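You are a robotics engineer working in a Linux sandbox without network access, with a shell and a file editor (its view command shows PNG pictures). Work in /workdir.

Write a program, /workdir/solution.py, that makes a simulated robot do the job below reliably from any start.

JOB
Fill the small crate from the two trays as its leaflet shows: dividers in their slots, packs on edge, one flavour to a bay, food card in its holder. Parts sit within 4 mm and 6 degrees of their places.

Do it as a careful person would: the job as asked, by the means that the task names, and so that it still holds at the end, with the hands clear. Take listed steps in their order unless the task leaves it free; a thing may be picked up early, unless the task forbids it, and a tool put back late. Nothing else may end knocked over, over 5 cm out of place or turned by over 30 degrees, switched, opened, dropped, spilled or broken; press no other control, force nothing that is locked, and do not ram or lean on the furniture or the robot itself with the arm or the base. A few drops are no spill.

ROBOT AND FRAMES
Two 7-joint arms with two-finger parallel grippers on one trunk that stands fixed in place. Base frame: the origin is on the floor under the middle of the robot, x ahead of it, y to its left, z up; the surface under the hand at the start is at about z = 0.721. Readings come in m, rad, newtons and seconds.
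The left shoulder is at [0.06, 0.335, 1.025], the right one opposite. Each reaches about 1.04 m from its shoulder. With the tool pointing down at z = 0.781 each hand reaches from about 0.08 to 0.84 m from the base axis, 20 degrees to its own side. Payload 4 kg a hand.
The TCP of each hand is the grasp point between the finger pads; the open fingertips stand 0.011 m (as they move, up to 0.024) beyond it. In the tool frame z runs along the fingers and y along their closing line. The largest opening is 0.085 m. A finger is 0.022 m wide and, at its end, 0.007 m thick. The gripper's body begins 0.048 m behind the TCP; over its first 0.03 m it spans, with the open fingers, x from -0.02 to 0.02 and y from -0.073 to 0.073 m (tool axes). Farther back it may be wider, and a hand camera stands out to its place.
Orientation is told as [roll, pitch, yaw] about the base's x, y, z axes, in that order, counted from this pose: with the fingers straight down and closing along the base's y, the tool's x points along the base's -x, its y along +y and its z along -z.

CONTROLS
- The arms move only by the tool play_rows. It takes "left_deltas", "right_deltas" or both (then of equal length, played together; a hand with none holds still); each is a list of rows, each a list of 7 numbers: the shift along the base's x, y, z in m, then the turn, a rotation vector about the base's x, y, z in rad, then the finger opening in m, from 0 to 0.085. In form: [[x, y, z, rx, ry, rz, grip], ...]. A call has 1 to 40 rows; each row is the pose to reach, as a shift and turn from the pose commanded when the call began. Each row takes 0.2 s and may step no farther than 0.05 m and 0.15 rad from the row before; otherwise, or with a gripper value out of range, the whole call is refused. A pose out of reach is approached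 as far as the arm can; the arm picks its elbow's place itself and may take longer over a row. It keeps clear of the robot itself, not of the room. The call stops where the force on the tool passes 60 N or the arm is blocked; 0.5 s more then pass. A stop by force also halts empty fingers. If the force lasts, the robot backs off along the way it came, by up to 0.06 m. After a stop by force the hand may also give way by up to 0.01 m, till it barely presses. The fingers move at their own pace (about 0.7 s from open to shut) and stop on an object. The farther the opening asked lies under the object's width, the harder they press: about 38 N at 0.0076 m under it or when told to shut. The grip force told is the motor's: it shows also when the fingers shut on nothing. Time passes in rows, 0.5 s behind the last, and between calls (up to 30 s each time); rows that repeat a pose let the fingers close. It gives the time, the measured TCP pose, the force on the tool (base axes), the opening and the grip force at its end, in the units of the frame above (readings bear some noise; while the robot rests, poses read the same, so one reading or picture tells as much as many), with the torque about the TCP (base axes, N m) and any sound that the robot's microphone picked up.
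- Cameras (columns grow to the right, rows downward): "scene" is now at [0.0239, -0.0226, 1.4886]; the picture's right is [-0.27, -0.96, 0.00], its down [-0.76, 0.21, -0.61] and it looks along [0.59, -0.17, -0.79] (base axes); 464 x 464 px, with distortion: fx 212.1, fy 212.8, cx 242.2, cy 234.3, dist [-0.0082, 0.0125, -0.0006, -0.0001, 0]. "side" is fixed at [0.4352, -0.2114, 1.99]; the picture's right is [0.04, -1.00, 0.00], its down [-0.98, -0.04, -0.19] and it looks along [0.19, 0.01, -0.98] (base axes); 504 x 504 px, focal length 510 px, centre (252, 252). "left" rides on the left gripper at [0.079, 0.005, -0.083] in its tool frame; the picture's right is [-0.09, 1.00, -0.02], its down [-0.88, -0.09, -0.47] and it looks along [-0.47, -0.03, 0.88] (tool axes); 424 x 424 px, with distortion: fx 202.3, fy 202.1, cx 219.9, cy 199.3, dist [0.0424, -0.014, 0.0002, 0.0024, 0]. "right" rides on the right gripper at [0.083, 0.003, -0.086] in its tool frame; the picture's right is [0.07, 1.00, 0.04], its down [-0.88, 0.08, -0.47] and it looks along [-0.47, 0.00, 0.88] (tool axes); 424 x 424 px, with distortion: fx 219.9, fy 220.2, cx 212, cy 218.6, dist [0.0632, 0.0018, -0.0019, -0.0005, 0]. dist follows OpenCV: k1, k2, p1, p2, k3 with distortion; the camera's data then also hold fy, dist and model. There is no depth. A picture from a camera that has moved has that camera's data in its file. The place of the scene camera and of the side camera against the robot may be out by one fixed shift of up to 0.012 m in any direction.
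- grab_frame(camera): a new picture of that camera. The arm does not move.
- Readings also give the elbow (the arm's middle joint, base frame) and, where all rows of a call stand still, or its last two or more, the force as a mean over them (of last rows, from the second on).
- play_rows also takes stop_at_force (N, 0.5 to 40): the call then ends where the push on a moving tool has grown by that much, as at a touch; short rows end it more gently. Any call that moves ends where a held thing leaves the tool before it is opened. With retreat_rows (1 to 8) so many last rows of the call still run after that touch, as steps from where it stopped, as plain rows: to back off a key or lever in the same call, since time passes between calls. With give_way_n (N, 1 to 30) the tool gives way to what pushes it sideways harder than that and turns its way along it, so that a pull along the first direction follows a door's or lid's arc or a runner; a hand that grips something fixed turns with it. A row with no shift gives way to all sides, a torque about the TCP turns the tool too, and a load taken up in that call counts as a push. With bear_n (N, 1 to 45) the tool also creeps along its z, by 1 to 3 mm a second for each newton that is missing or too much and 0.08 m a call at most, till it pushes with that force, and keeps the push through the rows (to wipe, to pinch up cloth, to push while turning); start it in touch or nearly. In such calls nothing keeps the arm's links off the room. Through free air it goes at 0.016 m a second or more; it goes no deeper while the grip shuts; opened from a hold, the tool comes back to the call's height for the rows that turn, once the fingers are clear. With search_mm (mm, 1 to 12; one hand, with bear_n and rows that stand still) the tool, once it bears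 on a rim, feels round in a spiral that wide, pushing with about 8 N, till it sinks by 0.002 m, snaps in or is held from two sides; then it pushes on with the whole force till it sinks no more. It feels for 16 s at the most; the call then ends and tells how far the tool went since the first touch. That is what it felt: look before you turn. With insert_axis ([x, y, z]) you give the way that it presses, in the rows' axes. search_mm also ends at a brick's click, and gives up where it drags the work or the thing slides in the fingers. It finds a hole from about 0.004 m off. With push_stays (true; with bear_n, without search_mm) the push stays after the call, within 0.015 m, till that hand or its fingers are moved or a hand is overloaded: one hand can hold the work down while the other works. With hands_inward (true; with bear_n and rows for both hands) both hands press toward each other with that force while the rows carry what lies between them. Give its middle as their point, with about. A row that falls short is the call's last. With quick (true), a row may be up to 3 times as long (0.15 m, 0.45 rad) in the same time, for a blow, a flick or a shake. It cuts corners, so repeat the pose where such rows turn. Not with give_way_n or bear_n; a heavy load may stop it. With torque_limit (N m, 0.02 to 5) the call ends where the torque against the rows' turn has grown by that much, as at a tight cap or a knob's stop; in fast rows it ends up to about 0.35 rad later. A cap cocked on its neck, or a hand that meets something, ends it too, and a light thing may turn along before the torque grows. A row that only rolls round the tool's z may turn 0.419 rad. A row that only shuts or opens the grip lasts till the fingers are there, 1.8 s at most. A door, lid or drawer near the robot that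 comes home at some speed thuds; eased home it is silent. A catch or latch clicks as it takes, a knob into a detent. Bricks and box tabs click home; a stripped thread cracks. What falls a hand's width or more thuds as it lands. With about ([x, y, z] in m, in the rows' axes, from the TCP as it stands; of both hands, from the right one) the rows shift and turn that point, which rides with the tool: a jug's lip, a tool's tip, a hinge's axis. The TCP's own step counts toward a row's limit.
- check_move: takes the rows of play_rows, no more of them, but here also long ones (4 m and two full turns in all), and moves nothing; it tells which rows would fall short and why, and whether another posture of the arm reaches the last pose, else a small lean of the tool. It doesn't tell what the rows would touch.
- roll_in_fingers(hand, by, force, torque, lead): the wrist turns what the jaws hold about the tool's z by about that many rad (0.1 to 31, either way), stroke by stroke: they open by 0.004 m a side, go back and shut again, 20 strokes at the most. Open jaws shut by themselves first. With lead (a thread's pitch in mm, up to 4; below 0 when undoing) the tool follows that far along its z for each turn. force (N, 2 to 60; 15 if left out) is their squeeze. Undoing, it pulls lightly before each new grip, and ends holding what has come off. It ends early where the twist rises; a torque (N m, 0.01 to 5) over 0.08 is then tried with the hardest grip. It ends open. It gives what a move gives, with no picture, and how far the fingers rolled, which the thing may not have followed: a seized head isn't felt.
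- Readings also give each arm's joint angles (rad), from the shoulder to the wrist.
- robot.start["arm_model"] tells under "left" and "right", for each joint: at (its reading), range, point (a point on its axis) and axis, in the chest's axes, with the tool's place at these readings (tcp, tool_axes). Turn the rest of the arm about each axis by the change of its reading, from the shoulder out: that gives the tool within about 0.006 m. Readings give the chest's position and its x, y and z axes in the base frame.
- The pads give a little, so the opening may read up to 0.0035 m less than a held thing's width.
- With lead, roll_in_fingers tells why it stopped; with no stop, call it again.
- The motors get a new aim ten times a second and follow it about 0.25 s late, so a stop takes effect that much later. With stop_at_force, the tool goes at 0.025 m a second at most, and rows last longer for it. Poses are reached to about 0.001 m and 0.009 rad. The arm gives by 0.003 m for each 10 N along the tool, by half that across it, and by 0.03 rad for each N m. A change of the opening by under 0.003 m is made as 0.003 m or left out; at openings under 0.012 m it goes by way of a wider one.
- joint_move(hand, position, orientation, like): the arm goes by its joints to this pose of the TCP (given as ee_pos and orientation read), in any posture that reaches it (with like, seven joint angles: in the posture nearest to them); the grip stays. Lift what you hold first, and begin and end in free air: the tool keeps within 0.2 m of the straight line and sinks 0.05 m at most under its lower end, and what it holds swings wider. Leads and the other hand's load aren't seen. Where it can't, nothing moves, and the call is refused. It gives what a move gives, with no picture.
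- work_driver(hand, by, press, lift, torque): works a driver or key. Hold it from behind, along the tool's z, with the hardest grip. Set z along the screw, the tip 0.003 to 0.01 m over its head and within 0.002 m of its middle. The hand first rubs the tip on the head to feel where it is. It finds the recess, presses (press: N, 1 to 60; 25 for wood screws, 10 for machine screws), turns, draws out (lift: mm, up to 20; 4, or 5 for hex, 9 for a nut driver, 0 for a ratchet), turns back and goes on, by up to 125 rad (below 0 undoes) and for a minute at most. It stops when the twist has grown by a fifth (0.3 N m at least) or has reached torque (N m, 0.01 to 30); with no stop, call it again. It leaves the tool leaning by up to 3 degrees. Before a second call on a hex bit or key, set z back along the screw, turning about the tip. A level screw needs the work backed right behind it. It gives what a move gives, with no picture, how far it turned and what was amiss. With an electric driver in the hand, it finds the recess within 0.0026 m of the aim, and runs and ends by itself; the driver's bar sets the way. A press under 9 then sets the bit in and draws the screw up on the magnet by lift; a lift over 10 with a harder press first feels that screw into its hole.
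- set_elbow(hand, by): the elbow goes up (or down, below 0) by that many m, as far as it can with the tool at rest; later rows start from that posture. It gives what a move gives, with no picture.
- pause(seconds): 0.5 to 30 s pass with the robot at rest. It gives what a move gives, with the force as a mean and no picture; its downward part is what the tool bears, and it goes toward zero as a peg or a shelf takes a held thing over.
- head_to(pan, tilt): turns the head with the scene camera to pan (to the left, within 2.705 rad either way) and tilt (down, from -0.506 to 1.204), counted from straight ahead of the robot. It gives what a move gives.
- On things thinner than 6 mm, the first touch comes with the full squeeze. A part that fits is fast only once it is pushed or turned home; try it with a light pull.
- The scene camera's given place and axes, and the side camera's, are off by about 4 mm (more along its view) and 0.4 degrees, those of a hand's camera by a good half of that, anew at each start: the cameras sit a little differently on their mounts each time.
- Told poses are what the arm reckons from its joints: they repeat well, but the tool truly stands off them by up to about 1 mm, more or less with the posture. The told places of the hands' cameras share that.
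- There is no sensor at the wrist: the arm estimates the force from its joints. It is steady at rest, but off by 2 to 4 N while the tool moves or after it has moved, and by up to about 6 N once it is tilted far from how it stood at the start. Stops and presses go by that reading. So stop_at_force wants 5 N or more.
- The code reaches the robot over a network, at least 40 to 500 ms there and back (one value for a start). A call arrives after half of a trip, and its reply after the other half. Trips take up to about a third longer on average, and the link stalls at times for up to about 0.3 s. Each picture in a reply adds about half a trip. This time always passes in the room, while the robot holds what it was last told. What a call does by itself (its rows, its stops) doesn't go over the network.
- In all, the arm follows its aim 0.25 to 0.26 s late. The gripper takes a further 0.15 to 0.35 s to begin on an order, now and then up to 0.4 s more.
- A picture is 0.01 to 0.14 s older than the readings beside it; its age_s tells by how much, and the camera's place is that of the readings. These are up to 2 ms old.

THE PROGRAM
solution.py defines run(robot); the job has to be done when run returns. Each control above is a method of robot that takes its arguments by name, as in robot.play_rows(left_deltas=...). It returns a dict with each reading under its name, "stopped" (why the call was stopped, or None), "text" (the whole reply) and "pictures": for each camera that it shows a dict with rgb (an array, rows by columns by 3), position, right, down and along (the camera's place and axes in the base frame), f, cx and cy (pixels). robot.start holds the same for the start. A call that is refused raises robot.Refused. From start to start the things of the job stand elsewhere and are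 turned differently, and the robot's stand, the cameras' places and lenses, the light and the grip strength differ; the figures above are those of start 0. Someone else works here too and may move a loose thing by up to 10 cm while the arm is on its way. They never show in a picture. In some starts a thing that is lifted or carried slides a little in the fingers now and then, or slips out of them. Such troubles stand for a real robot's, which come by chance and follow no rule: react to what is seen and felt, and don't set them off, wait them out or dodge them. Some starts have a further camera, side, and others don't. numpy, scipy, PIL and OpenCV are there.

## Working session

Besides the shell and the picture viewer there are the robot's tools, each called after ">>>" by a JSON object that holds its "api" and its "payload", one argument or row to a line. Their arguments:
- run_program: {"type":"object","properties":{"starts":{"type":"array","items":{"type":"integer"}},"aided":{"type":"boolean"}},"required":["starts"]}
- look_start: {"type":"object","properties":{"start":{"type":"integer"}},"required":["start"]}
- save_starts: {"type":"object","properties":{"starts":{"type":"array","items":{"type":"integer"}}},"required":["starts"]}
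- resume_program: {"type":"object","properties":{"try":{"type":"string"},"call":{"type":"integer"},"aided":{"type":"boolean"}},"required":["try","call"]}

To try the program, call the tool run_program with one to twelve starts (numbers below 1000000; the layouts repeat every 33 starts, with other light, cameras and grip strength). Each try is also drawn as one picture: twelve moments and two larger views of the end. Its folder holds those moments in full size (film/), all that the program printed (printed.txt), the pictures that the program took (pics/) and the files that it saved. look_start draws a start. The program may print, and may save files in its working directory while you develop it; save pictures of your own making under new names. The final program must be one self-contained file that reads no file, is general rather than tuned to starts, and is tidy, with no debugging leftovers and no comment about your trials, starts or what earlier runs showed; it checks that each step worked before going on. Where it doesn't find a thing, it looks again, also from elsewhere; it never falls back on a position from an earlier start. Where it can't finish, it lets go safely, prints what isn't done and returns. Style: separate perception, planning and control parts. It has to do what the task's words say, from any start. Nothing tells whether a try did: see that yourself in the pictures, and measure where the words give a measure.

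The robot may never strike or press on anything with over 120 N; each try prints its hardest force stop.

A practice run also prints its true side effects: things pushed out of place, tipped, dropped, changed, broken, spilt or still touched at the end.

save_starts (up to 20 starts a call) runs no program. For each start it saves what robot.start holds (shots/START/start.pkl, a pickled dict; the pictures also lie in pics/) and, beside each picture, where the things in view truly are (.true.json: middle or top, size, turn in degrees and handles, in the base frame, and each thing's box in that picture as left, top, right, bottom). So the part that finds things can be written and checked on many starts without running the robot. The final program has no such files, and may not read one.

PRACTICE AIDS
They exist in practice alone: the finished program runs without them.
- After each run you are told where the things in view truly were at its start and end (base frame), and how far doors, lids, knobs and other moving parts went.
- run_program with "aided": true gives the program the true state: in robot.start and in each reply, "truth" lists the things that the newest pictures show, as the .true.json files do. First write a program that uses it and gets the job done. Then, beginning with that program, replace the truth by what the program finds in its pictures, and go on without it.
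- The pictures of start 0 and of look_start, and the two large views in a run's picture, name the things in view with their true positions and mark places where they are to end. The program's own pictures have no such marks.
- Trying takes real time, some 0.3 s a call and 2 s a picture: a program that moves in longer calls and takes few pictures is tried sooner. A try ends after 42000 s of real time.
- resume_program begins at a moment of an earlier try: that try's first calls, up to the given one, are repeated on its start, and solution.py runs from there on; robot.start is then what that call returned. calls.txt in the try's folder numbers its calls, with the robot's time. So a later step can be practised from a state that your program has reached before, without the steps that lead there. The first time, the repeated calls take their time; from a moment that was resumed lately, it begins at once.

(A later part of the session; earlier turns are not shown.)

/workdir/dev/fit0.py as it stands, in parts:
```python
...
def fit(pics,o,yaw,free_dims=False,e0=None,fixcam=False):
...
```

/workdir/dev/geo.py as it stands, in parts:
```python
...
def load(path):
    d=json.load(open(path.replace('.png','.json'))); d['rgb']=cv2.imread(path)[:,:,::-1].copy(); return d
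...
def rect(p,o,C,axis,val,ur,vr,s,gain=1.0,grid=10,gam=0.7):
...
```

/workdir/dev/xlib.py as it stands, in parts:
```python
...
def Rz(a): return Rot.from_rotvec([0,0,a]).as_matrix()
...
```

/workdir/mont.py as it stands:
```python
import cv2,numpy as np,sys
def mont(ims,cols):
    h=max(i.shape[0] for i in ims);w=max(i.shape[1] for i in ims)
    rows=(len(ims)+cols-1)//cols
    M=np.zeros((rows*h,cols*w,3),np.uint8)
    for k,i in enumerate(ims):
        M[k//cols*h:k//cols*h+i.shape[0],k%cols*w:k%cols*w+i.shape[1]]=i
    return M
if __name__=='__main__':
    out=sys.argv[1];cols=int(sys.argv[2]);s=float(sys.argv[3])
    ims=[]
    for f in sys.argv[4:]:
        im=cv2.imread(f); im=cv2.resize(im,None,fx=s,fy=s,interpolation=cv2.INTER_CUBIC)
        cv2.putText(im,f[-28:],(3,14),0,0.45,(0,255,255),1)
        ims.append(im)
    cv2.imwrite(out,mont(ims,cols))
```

```bash
cd /workdir; grep -c "out of reach" runs/006_start*/printed.txt; cat > dev/m2.py <<'E'
import sys; sys.path.insert(0,'dev')
from fit0 import *
np.set_printoptions(precision=2,suppress=True,linewidth=170)
def logpics(run,h):
    return [d['pictures'][h] for d in pickle.load(open(f'runs/{run}/log.pkl','rb')) if d['cam']==h]
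if __name__=='__main__':
  for run,o,yaw in(('006_start15',[0.645,0.011,0.717],3),('006_start31',[0.609,0.068,0.711],4)):
    for h in('right','left'):
        pics=logpics(run,h); C=Rz(yaw*D); oo=np.array(o)+C@[0.005,0,0]; print(run,h,oo*1000)
        x,q=fit(pics,oo,yaw); x,q=fit(pics,oo,yaw,True)
        pickle.dump((x,q),open(f'v/f_{run}_{h}.pkl','wb'))
E
python3 dev/m2.py; python3 mont.py v/a.png 6 0.8 $(ls runs/006_start15/pics/*_right.png | tail -n +2)
```

```text
runs/006_start15/printed.txt:0
runs/006_start31/printed.txt:0
006_start15 right [649.99  11.26 717.  ]
[648.43  10.95 716.4    2.86   1.36  -0.22  -1.86  -0.04  -0.01   0.23 112.53 205.71 100.44 193.54  -0.5   -0.5 ] n 4952 med 0.186
[648.38  10.85 716.49   2.88   1.27  -0.17  -1.85  -0.04   0.01   0.21 112.52 205.48 100.45 193.36  -0.5   -0.5 ] n 4935 med 0.182
006_start15 left [649.99  11.26 717.  ]
[648.71  11.54 716.4    2.89   0.29   1.28  -4.36  -0.17  -0.04  -0.13 112.48 205.38 100.38 193.33  -0.5   -0.5 ] n 4547 med 0.189
[648.58  11.9  716.68   2.83   0.36   1.51  -4.53  -0.14  -0.07  -0.07 112.49 204.97 100.38 192.92  -0.5   -0.5 ] n 4398 med 0.178
006_start31 right [613.99  68.35 711.  ]
[612.34  68.37 709.29   3.86  -2.02   1.73   3.09  -0.09  -0.     0.04 112.55 205.75 100.34 193.56  -0.5   -0.5 ] n 5137 med 0.184
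[612.29  68.12 709.47   3.89  -2.09   1.84   3.02  -0.07   0.02   0.01 112.54 205.4  100.33 193.24  -0.5   -0.5 ] n 5125 med 0.182
006_start31 left [613.99  68.35 711.  ]
[612.2   67.76 708.95   3.73  -0.81   1.13  -0.02  -0.14   0.02   0.18 112.48 205.84 100.3  193.5   -0.5   -0.5 ] n 4516 med 0.21
[612.02  68.26 709.46   3.67  -0.61   1.49  -0.36  -0.1   -0.04   0.23 112.48 205.23 100.29 192.89  -0.5   -0.5 ] n 4453 med 0.187
```

View /workdir/v/a.png

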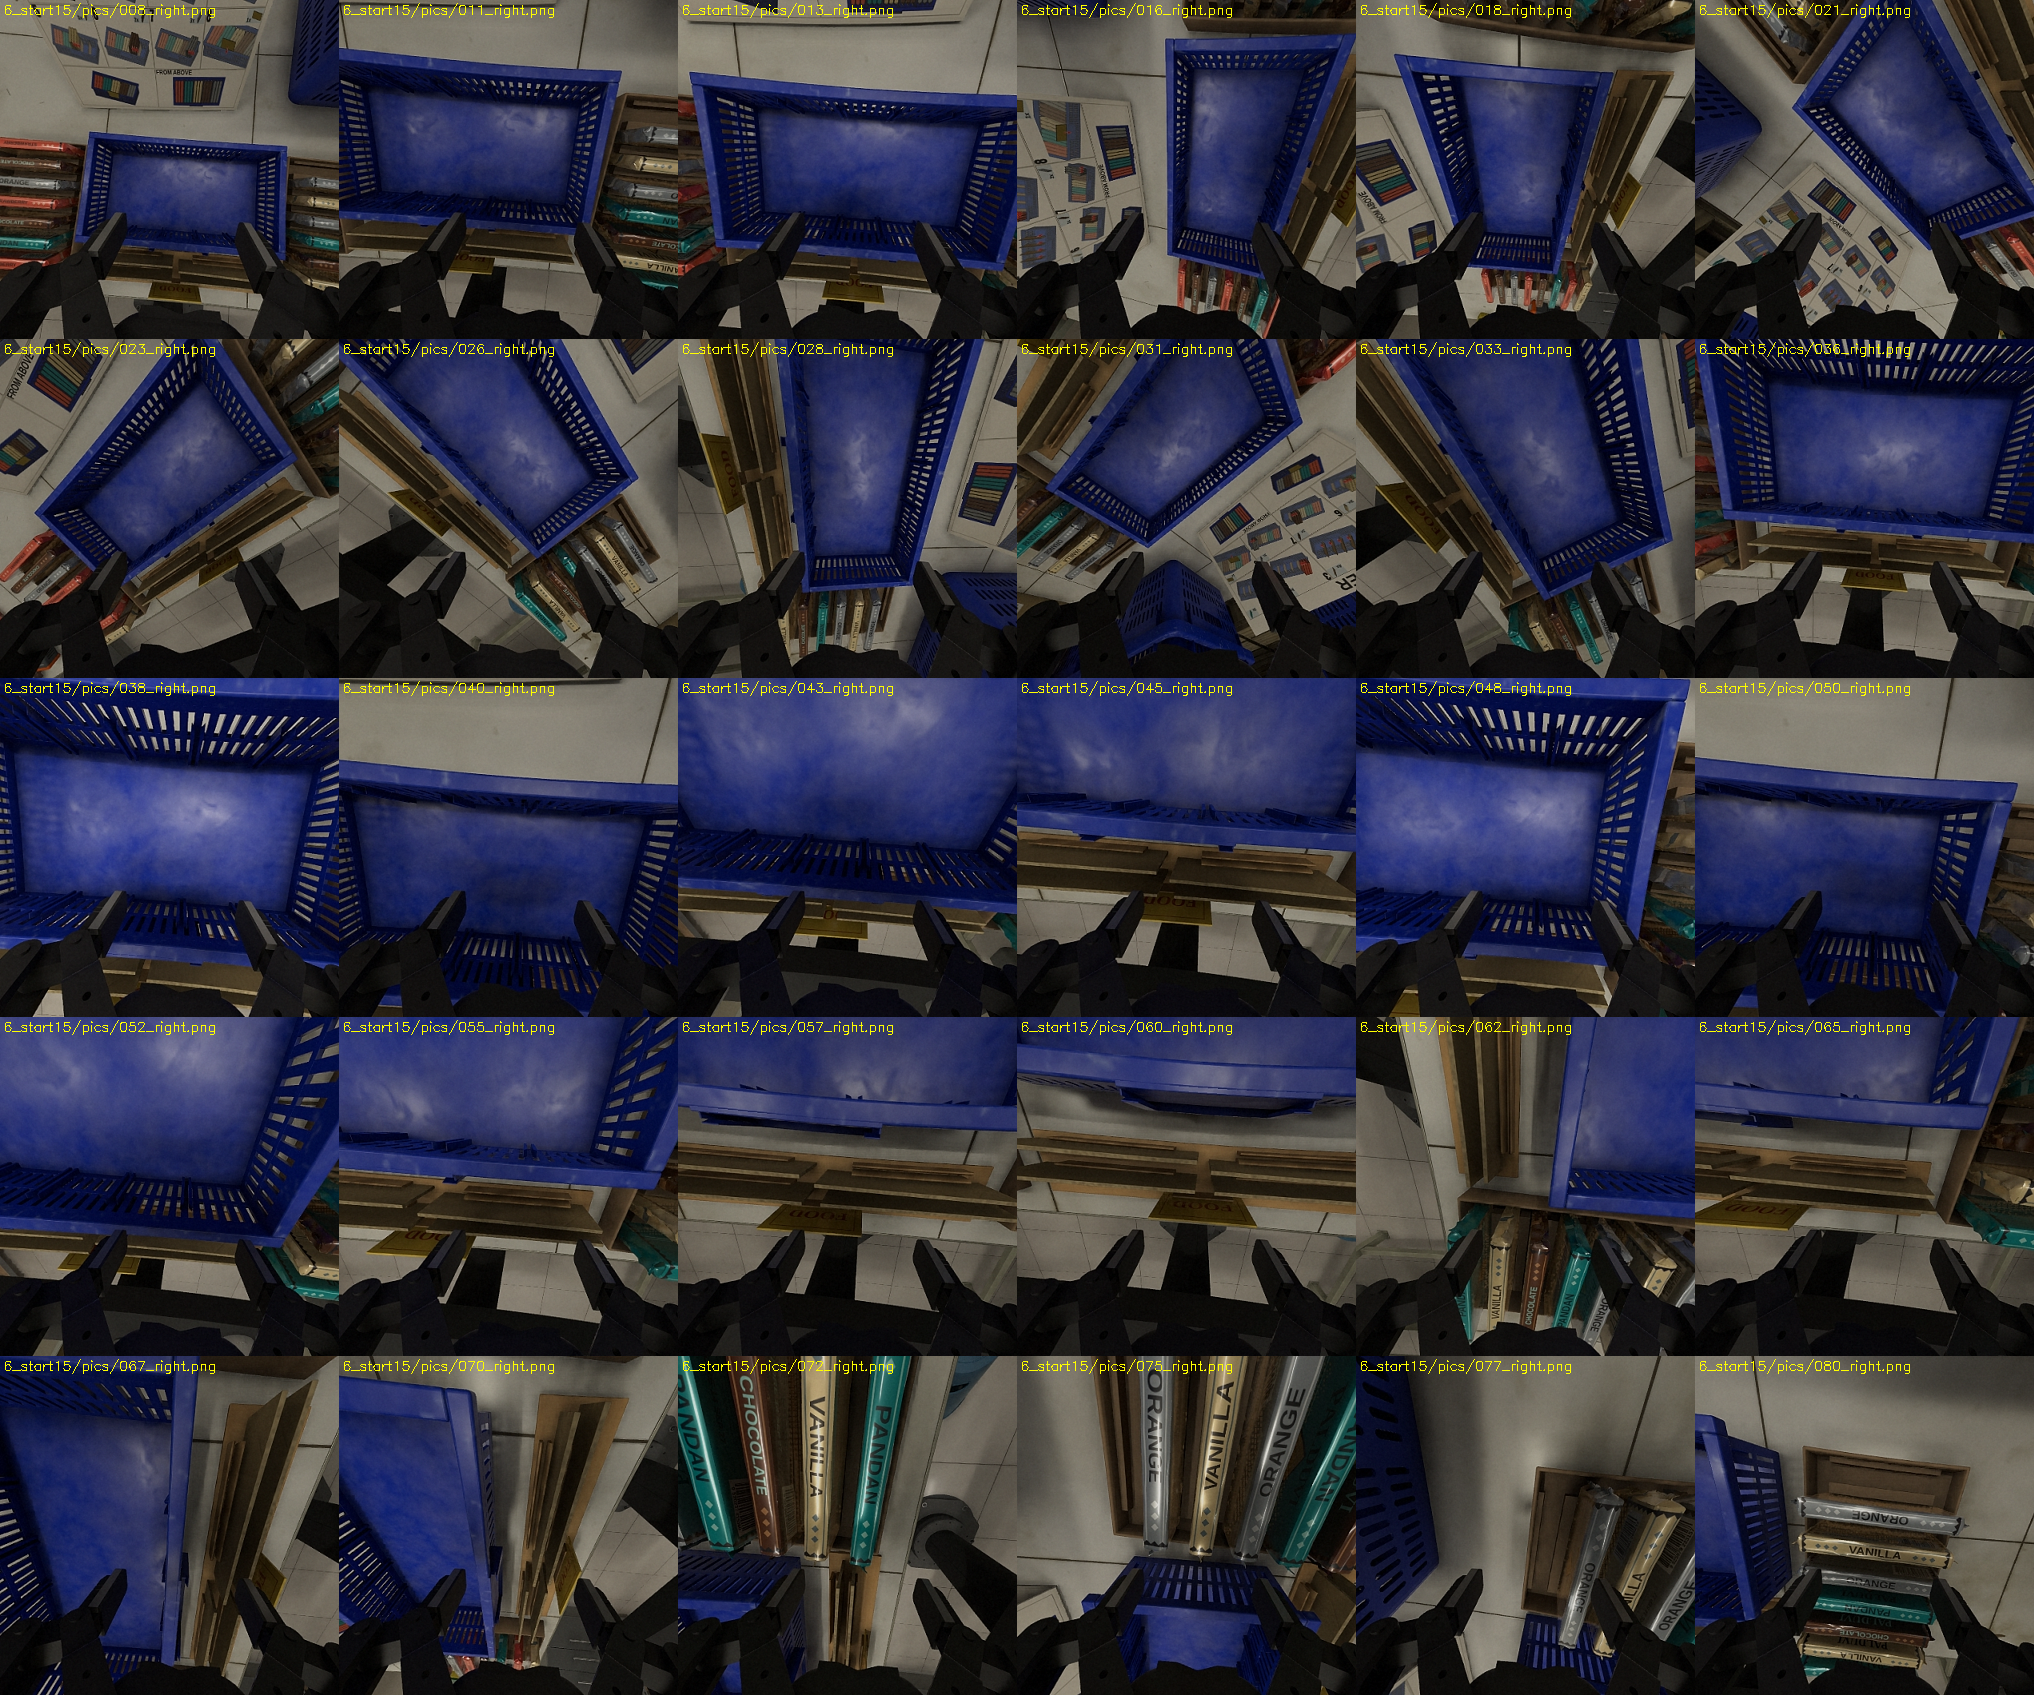

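```bash
cd /workdir; cat > dev/m3.py <<'E'
import sys; sys.path.insert(0,'dev')
from geo import *
def L(run,h):
    x,q=pickle.load(open(f'v/f_{run}_{h}.pkl','rb')); return x[:3]/1000,Rz(x[3]*D),q
ims=[]
for run in('006_start31','006_start15'):
  for h in ('right','left'):
    o,C,q=L(run,h); s=-1 if h=='right' else 1
    row=[]
    for k,y in((12,39),(16,117)):
        row.append(rect(q[k],o,C,0,96,(s*y-25,s*y+25),(-5,100),9,gain=2.2,grid=10)[::-1])
    ims.append(np.hstack(row))
cv2.imwrite('v/a.png',np.vstack([np.hstack(ims[:2]),np.hstack(ims[2:])]))
ims=[]
for run in('006_start31','006_start15'):
  for h in ('right','left'):
    o,C,q=L(run,h); s=-1 if h=='right' else 1
    row=[]
    for k,y in((13,39),(17,117)):
        row.append(rect(q[k],o,C,2,66,(s*y-20,s*y+20),(80,110),12,gain=2.2,grid=5))
    for k,y in((15,39),(19,117)):
        row.append(rect(q[k],o,C,2,66,(s*y-20,s*y+20),(-110,-80),12,gain=2.2,grid=5))
    ims.append(np.hstack(row))
cv2.imwrite('v/b.png',np.vstack(ims))
E
python3 dev/m3.py
```

```text
(no output)
```

View /workdir/v/a.png

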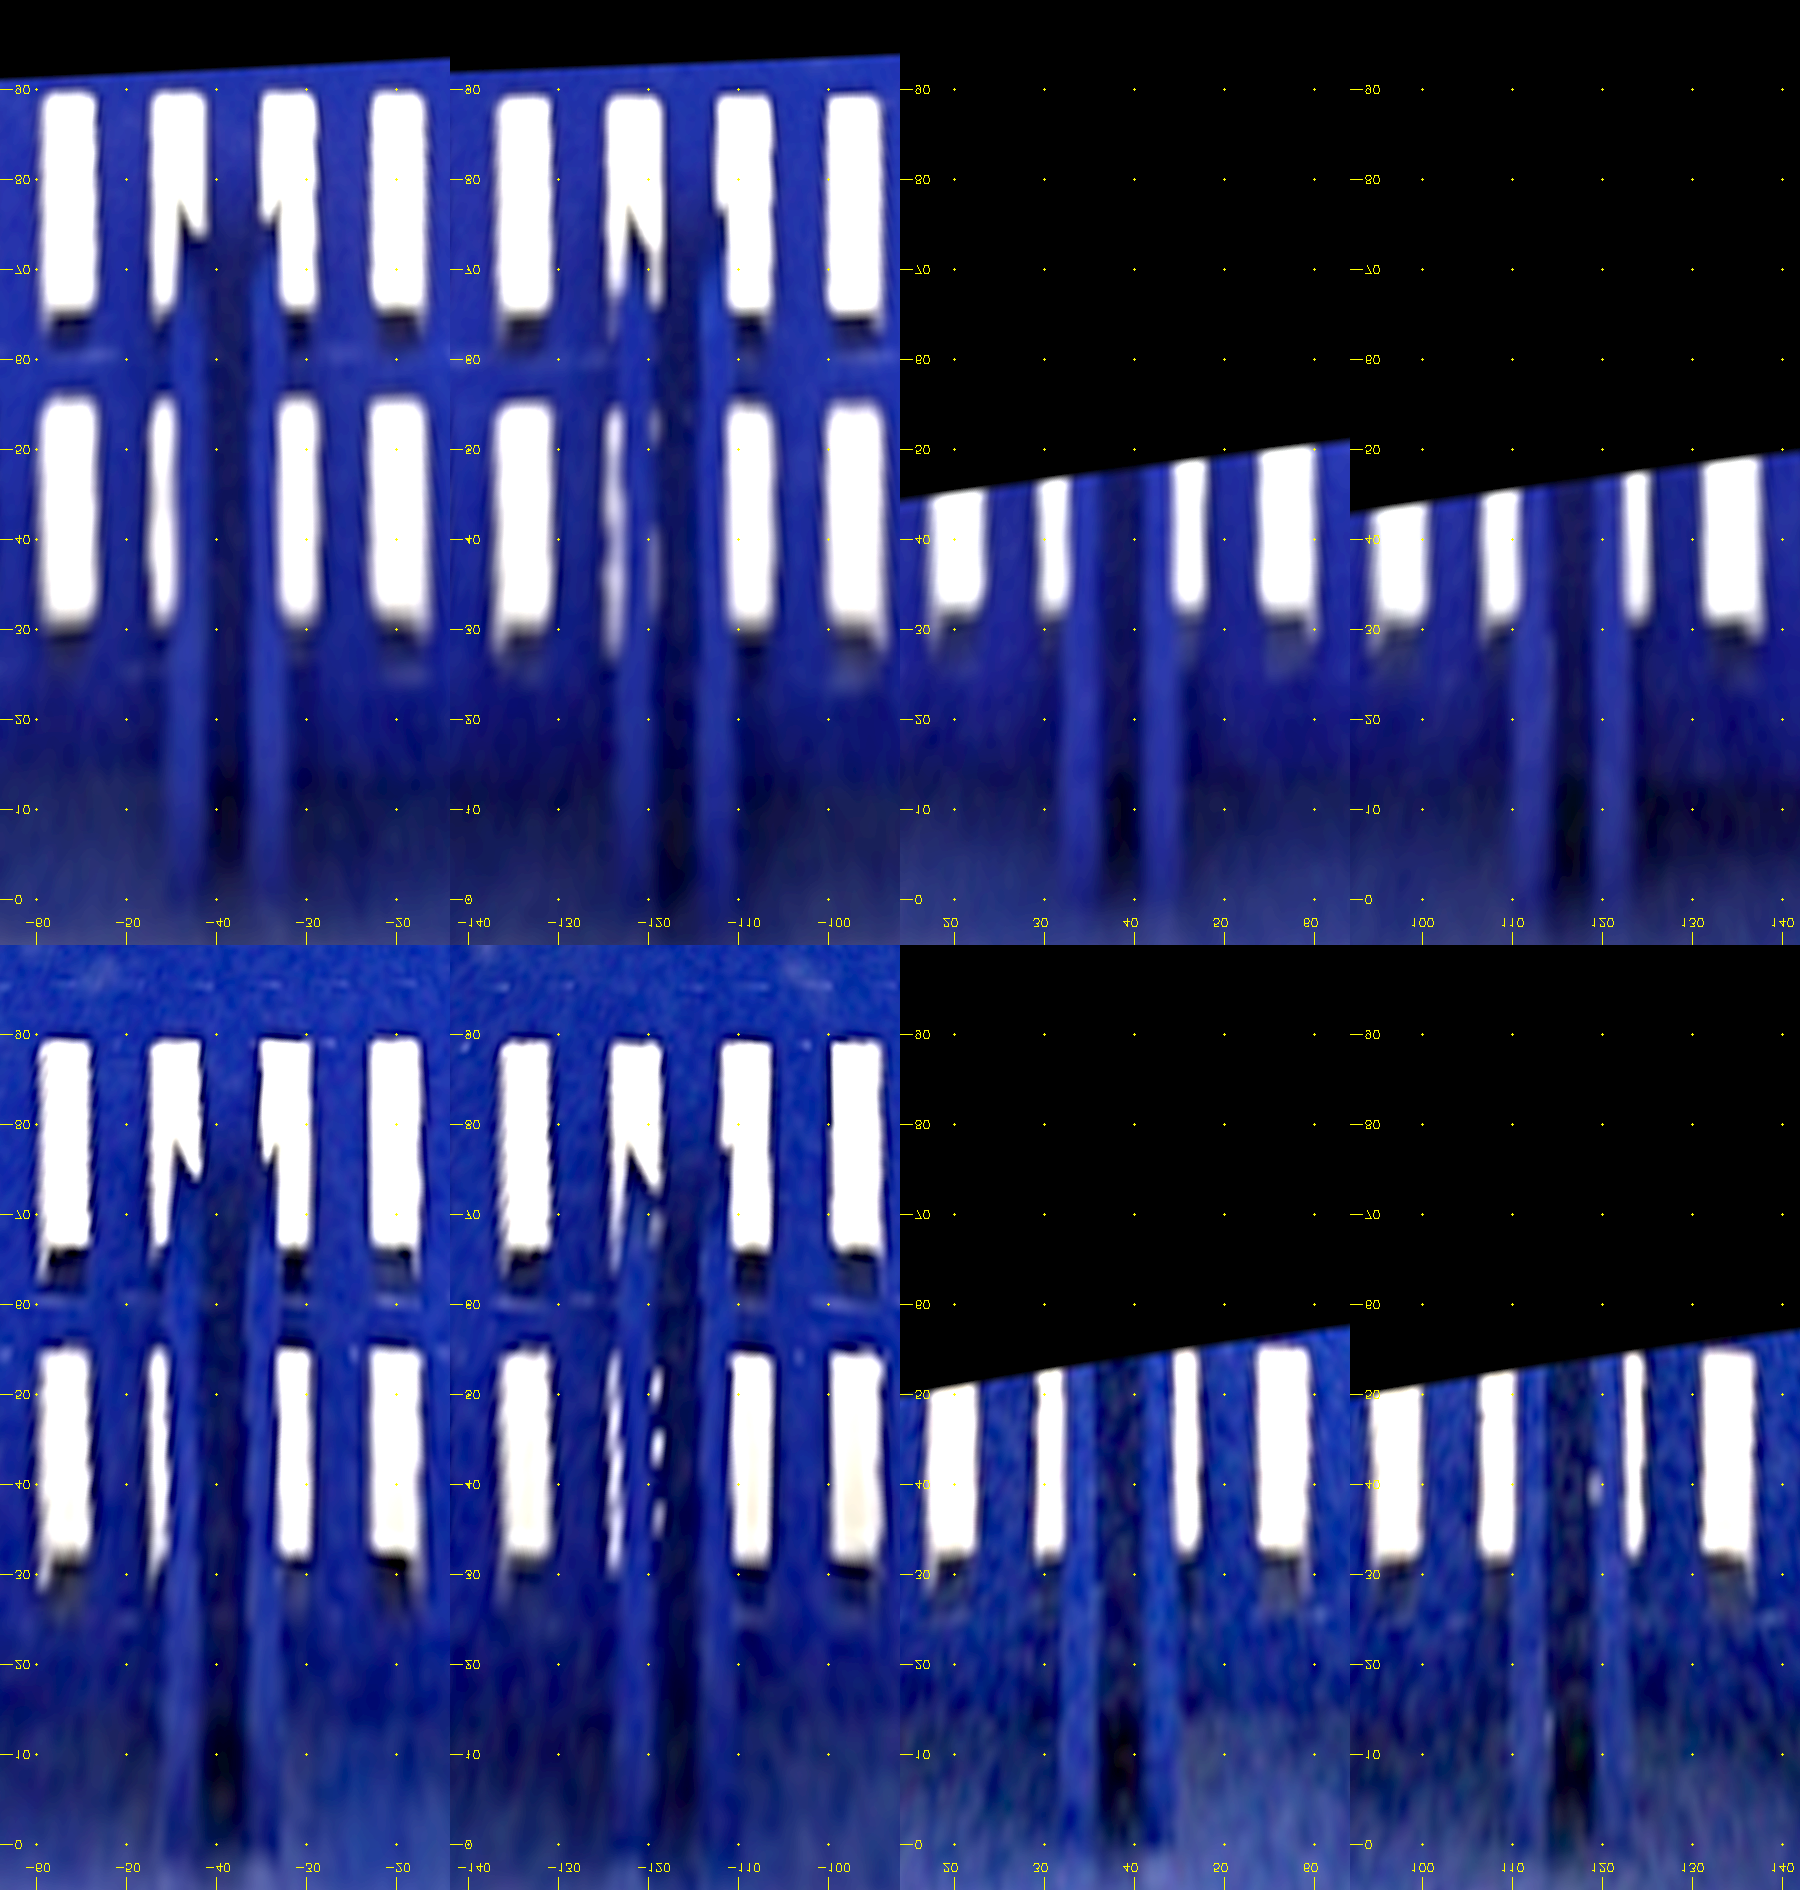

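View /workdir/v/b.png

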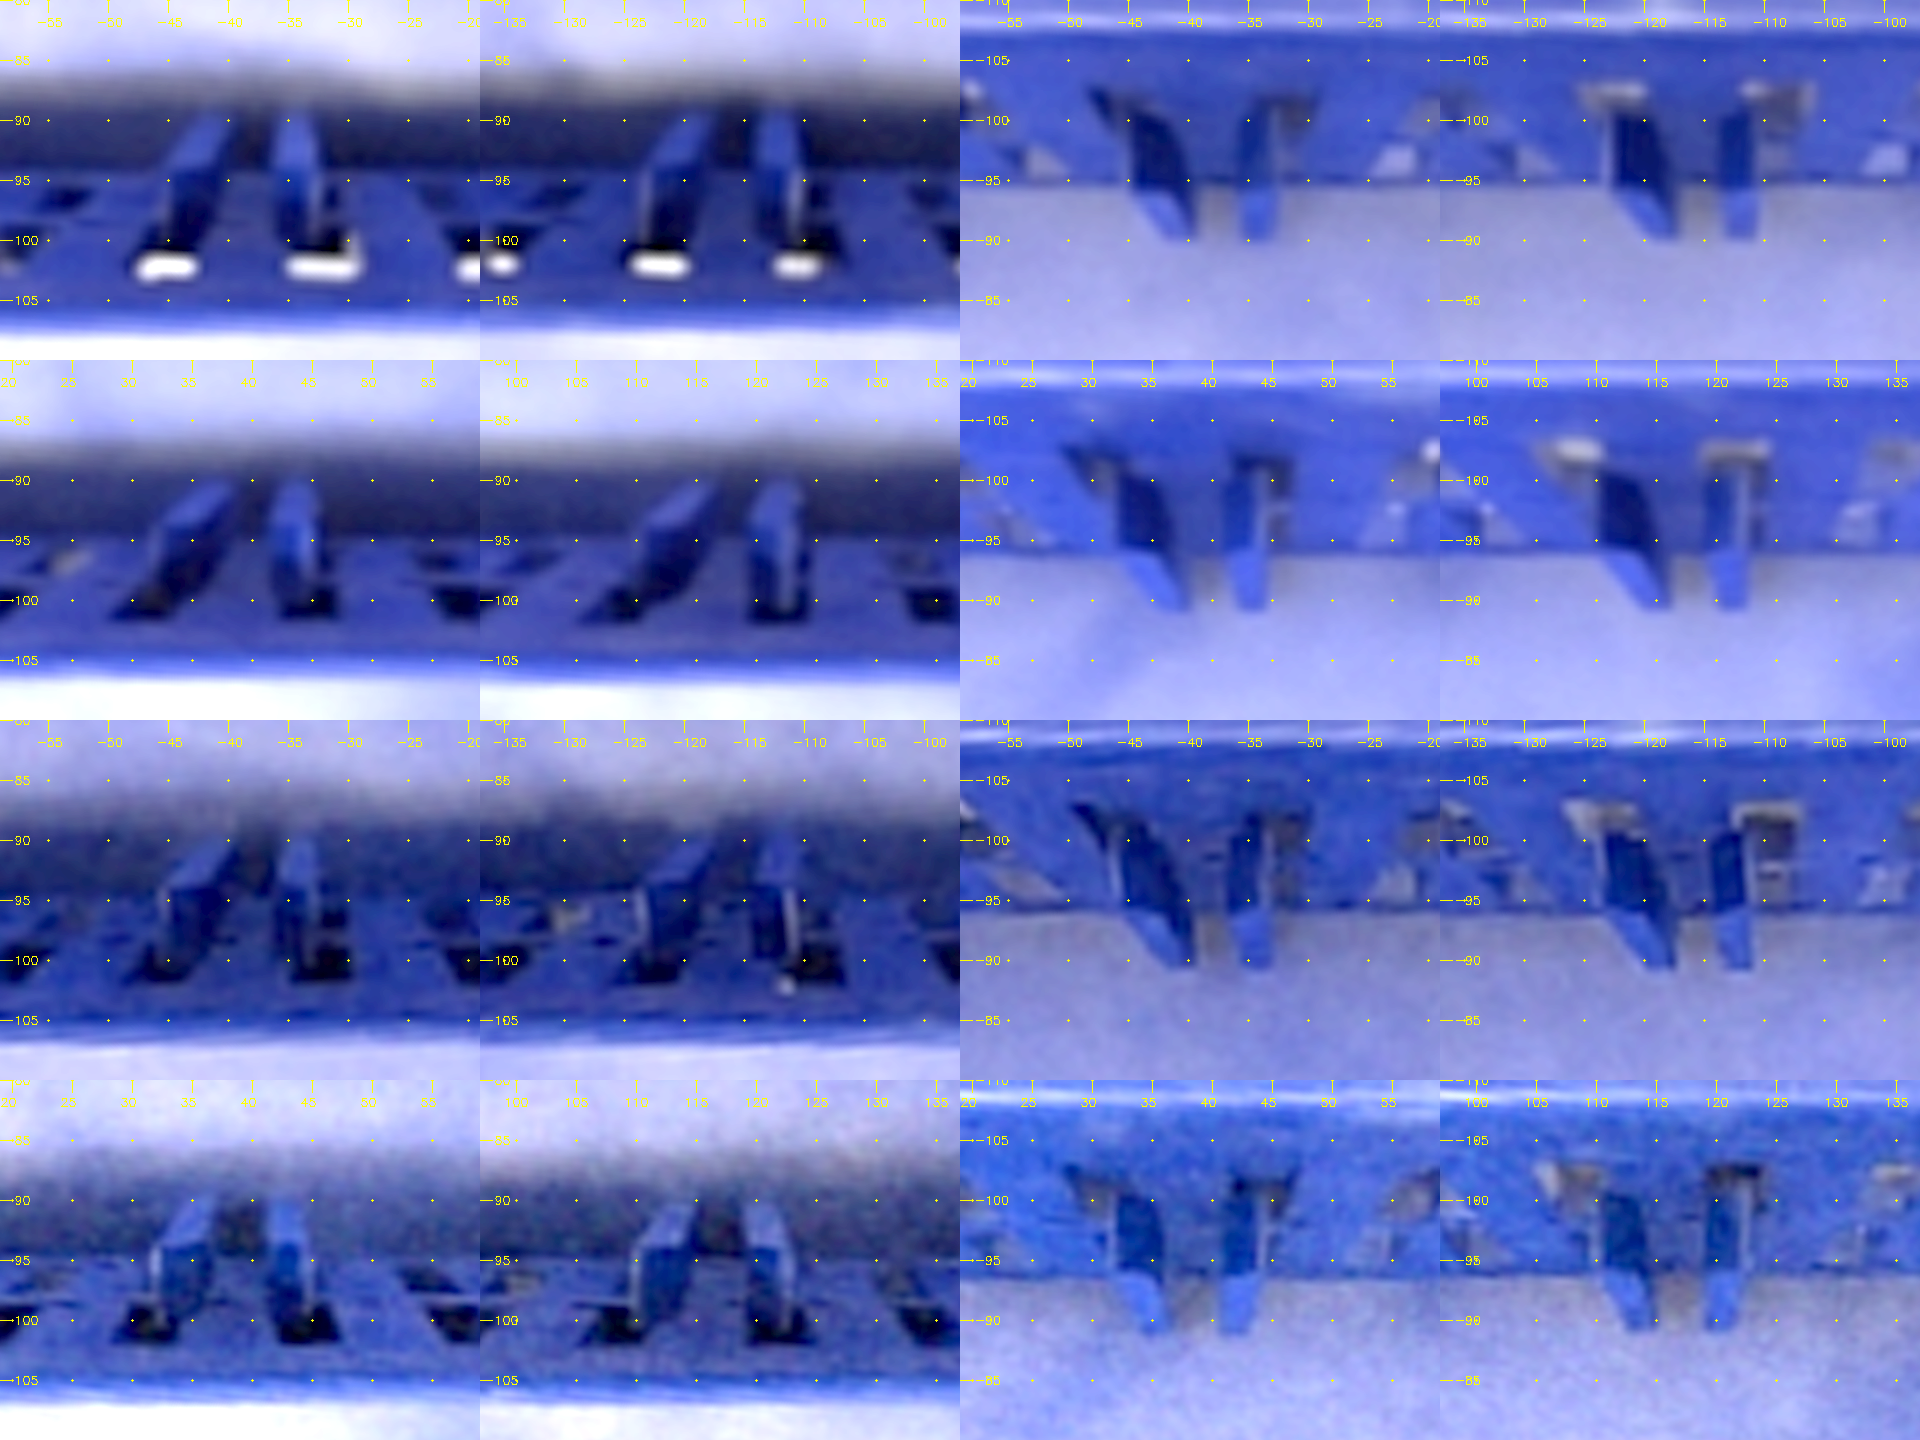

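```bash
cd /workdir; cat > dev/m4.py <<'E'
import sys; sys.path.insert(0,'dev')
from geo import *
def L(run,h):
    x,q=pickle.load(open(f'v/f_{run}_{h}.pkl','rb')); return x[:3]/1000,Rz(x[3]*D),q
ims=[]
for run in('006_start31','006_start15'):
  for h in ('right','left'):
    o,C,q=L(run,h); s=-1 if h=='right' else 1
    for k in(20,21):
        print(run,h,k,(C.T@(q[k]['position']-o)*1000).round(1))
        ims.append(rect(q[k],o,C,2,90,(-75,75),(-132,-100),12,gain=1.5,grid=5))
cv2.imwrite('v/a.png',np.vstack(ims[:5]))
x,q=pickle.load(open('v/f4.pkl','rb')); o,C=x[:3]/1000,Rz(x[3]*D)
ims=[rect(q[k],o,C,0,-118,(-75,75),(0,110),8,gain=2.5,grid=10)[::-1] for k in(6,7)]
cv2.imwrite('v/b.png',np.vstack(ims))
E
python3 dev/m4.py
```

```text
006_start31 right 20 [-119.2  -50.4  203.9]
006_start31 right 21 [-136.7    4.6  203.7]
006_start31 left 20 [-115.4   60.3  210.1]
006_start31 left 21 [-132.     5.3  210.4]
006_start15 right 20 [-116.3  -48.8  210.8]
006_start15 right 21 [-133.6    6.4  210.8]
006_start15 left 20 [-116.3   56.5  212.5]
006_start15 left 21 [-133.     1.4  212.9]
```

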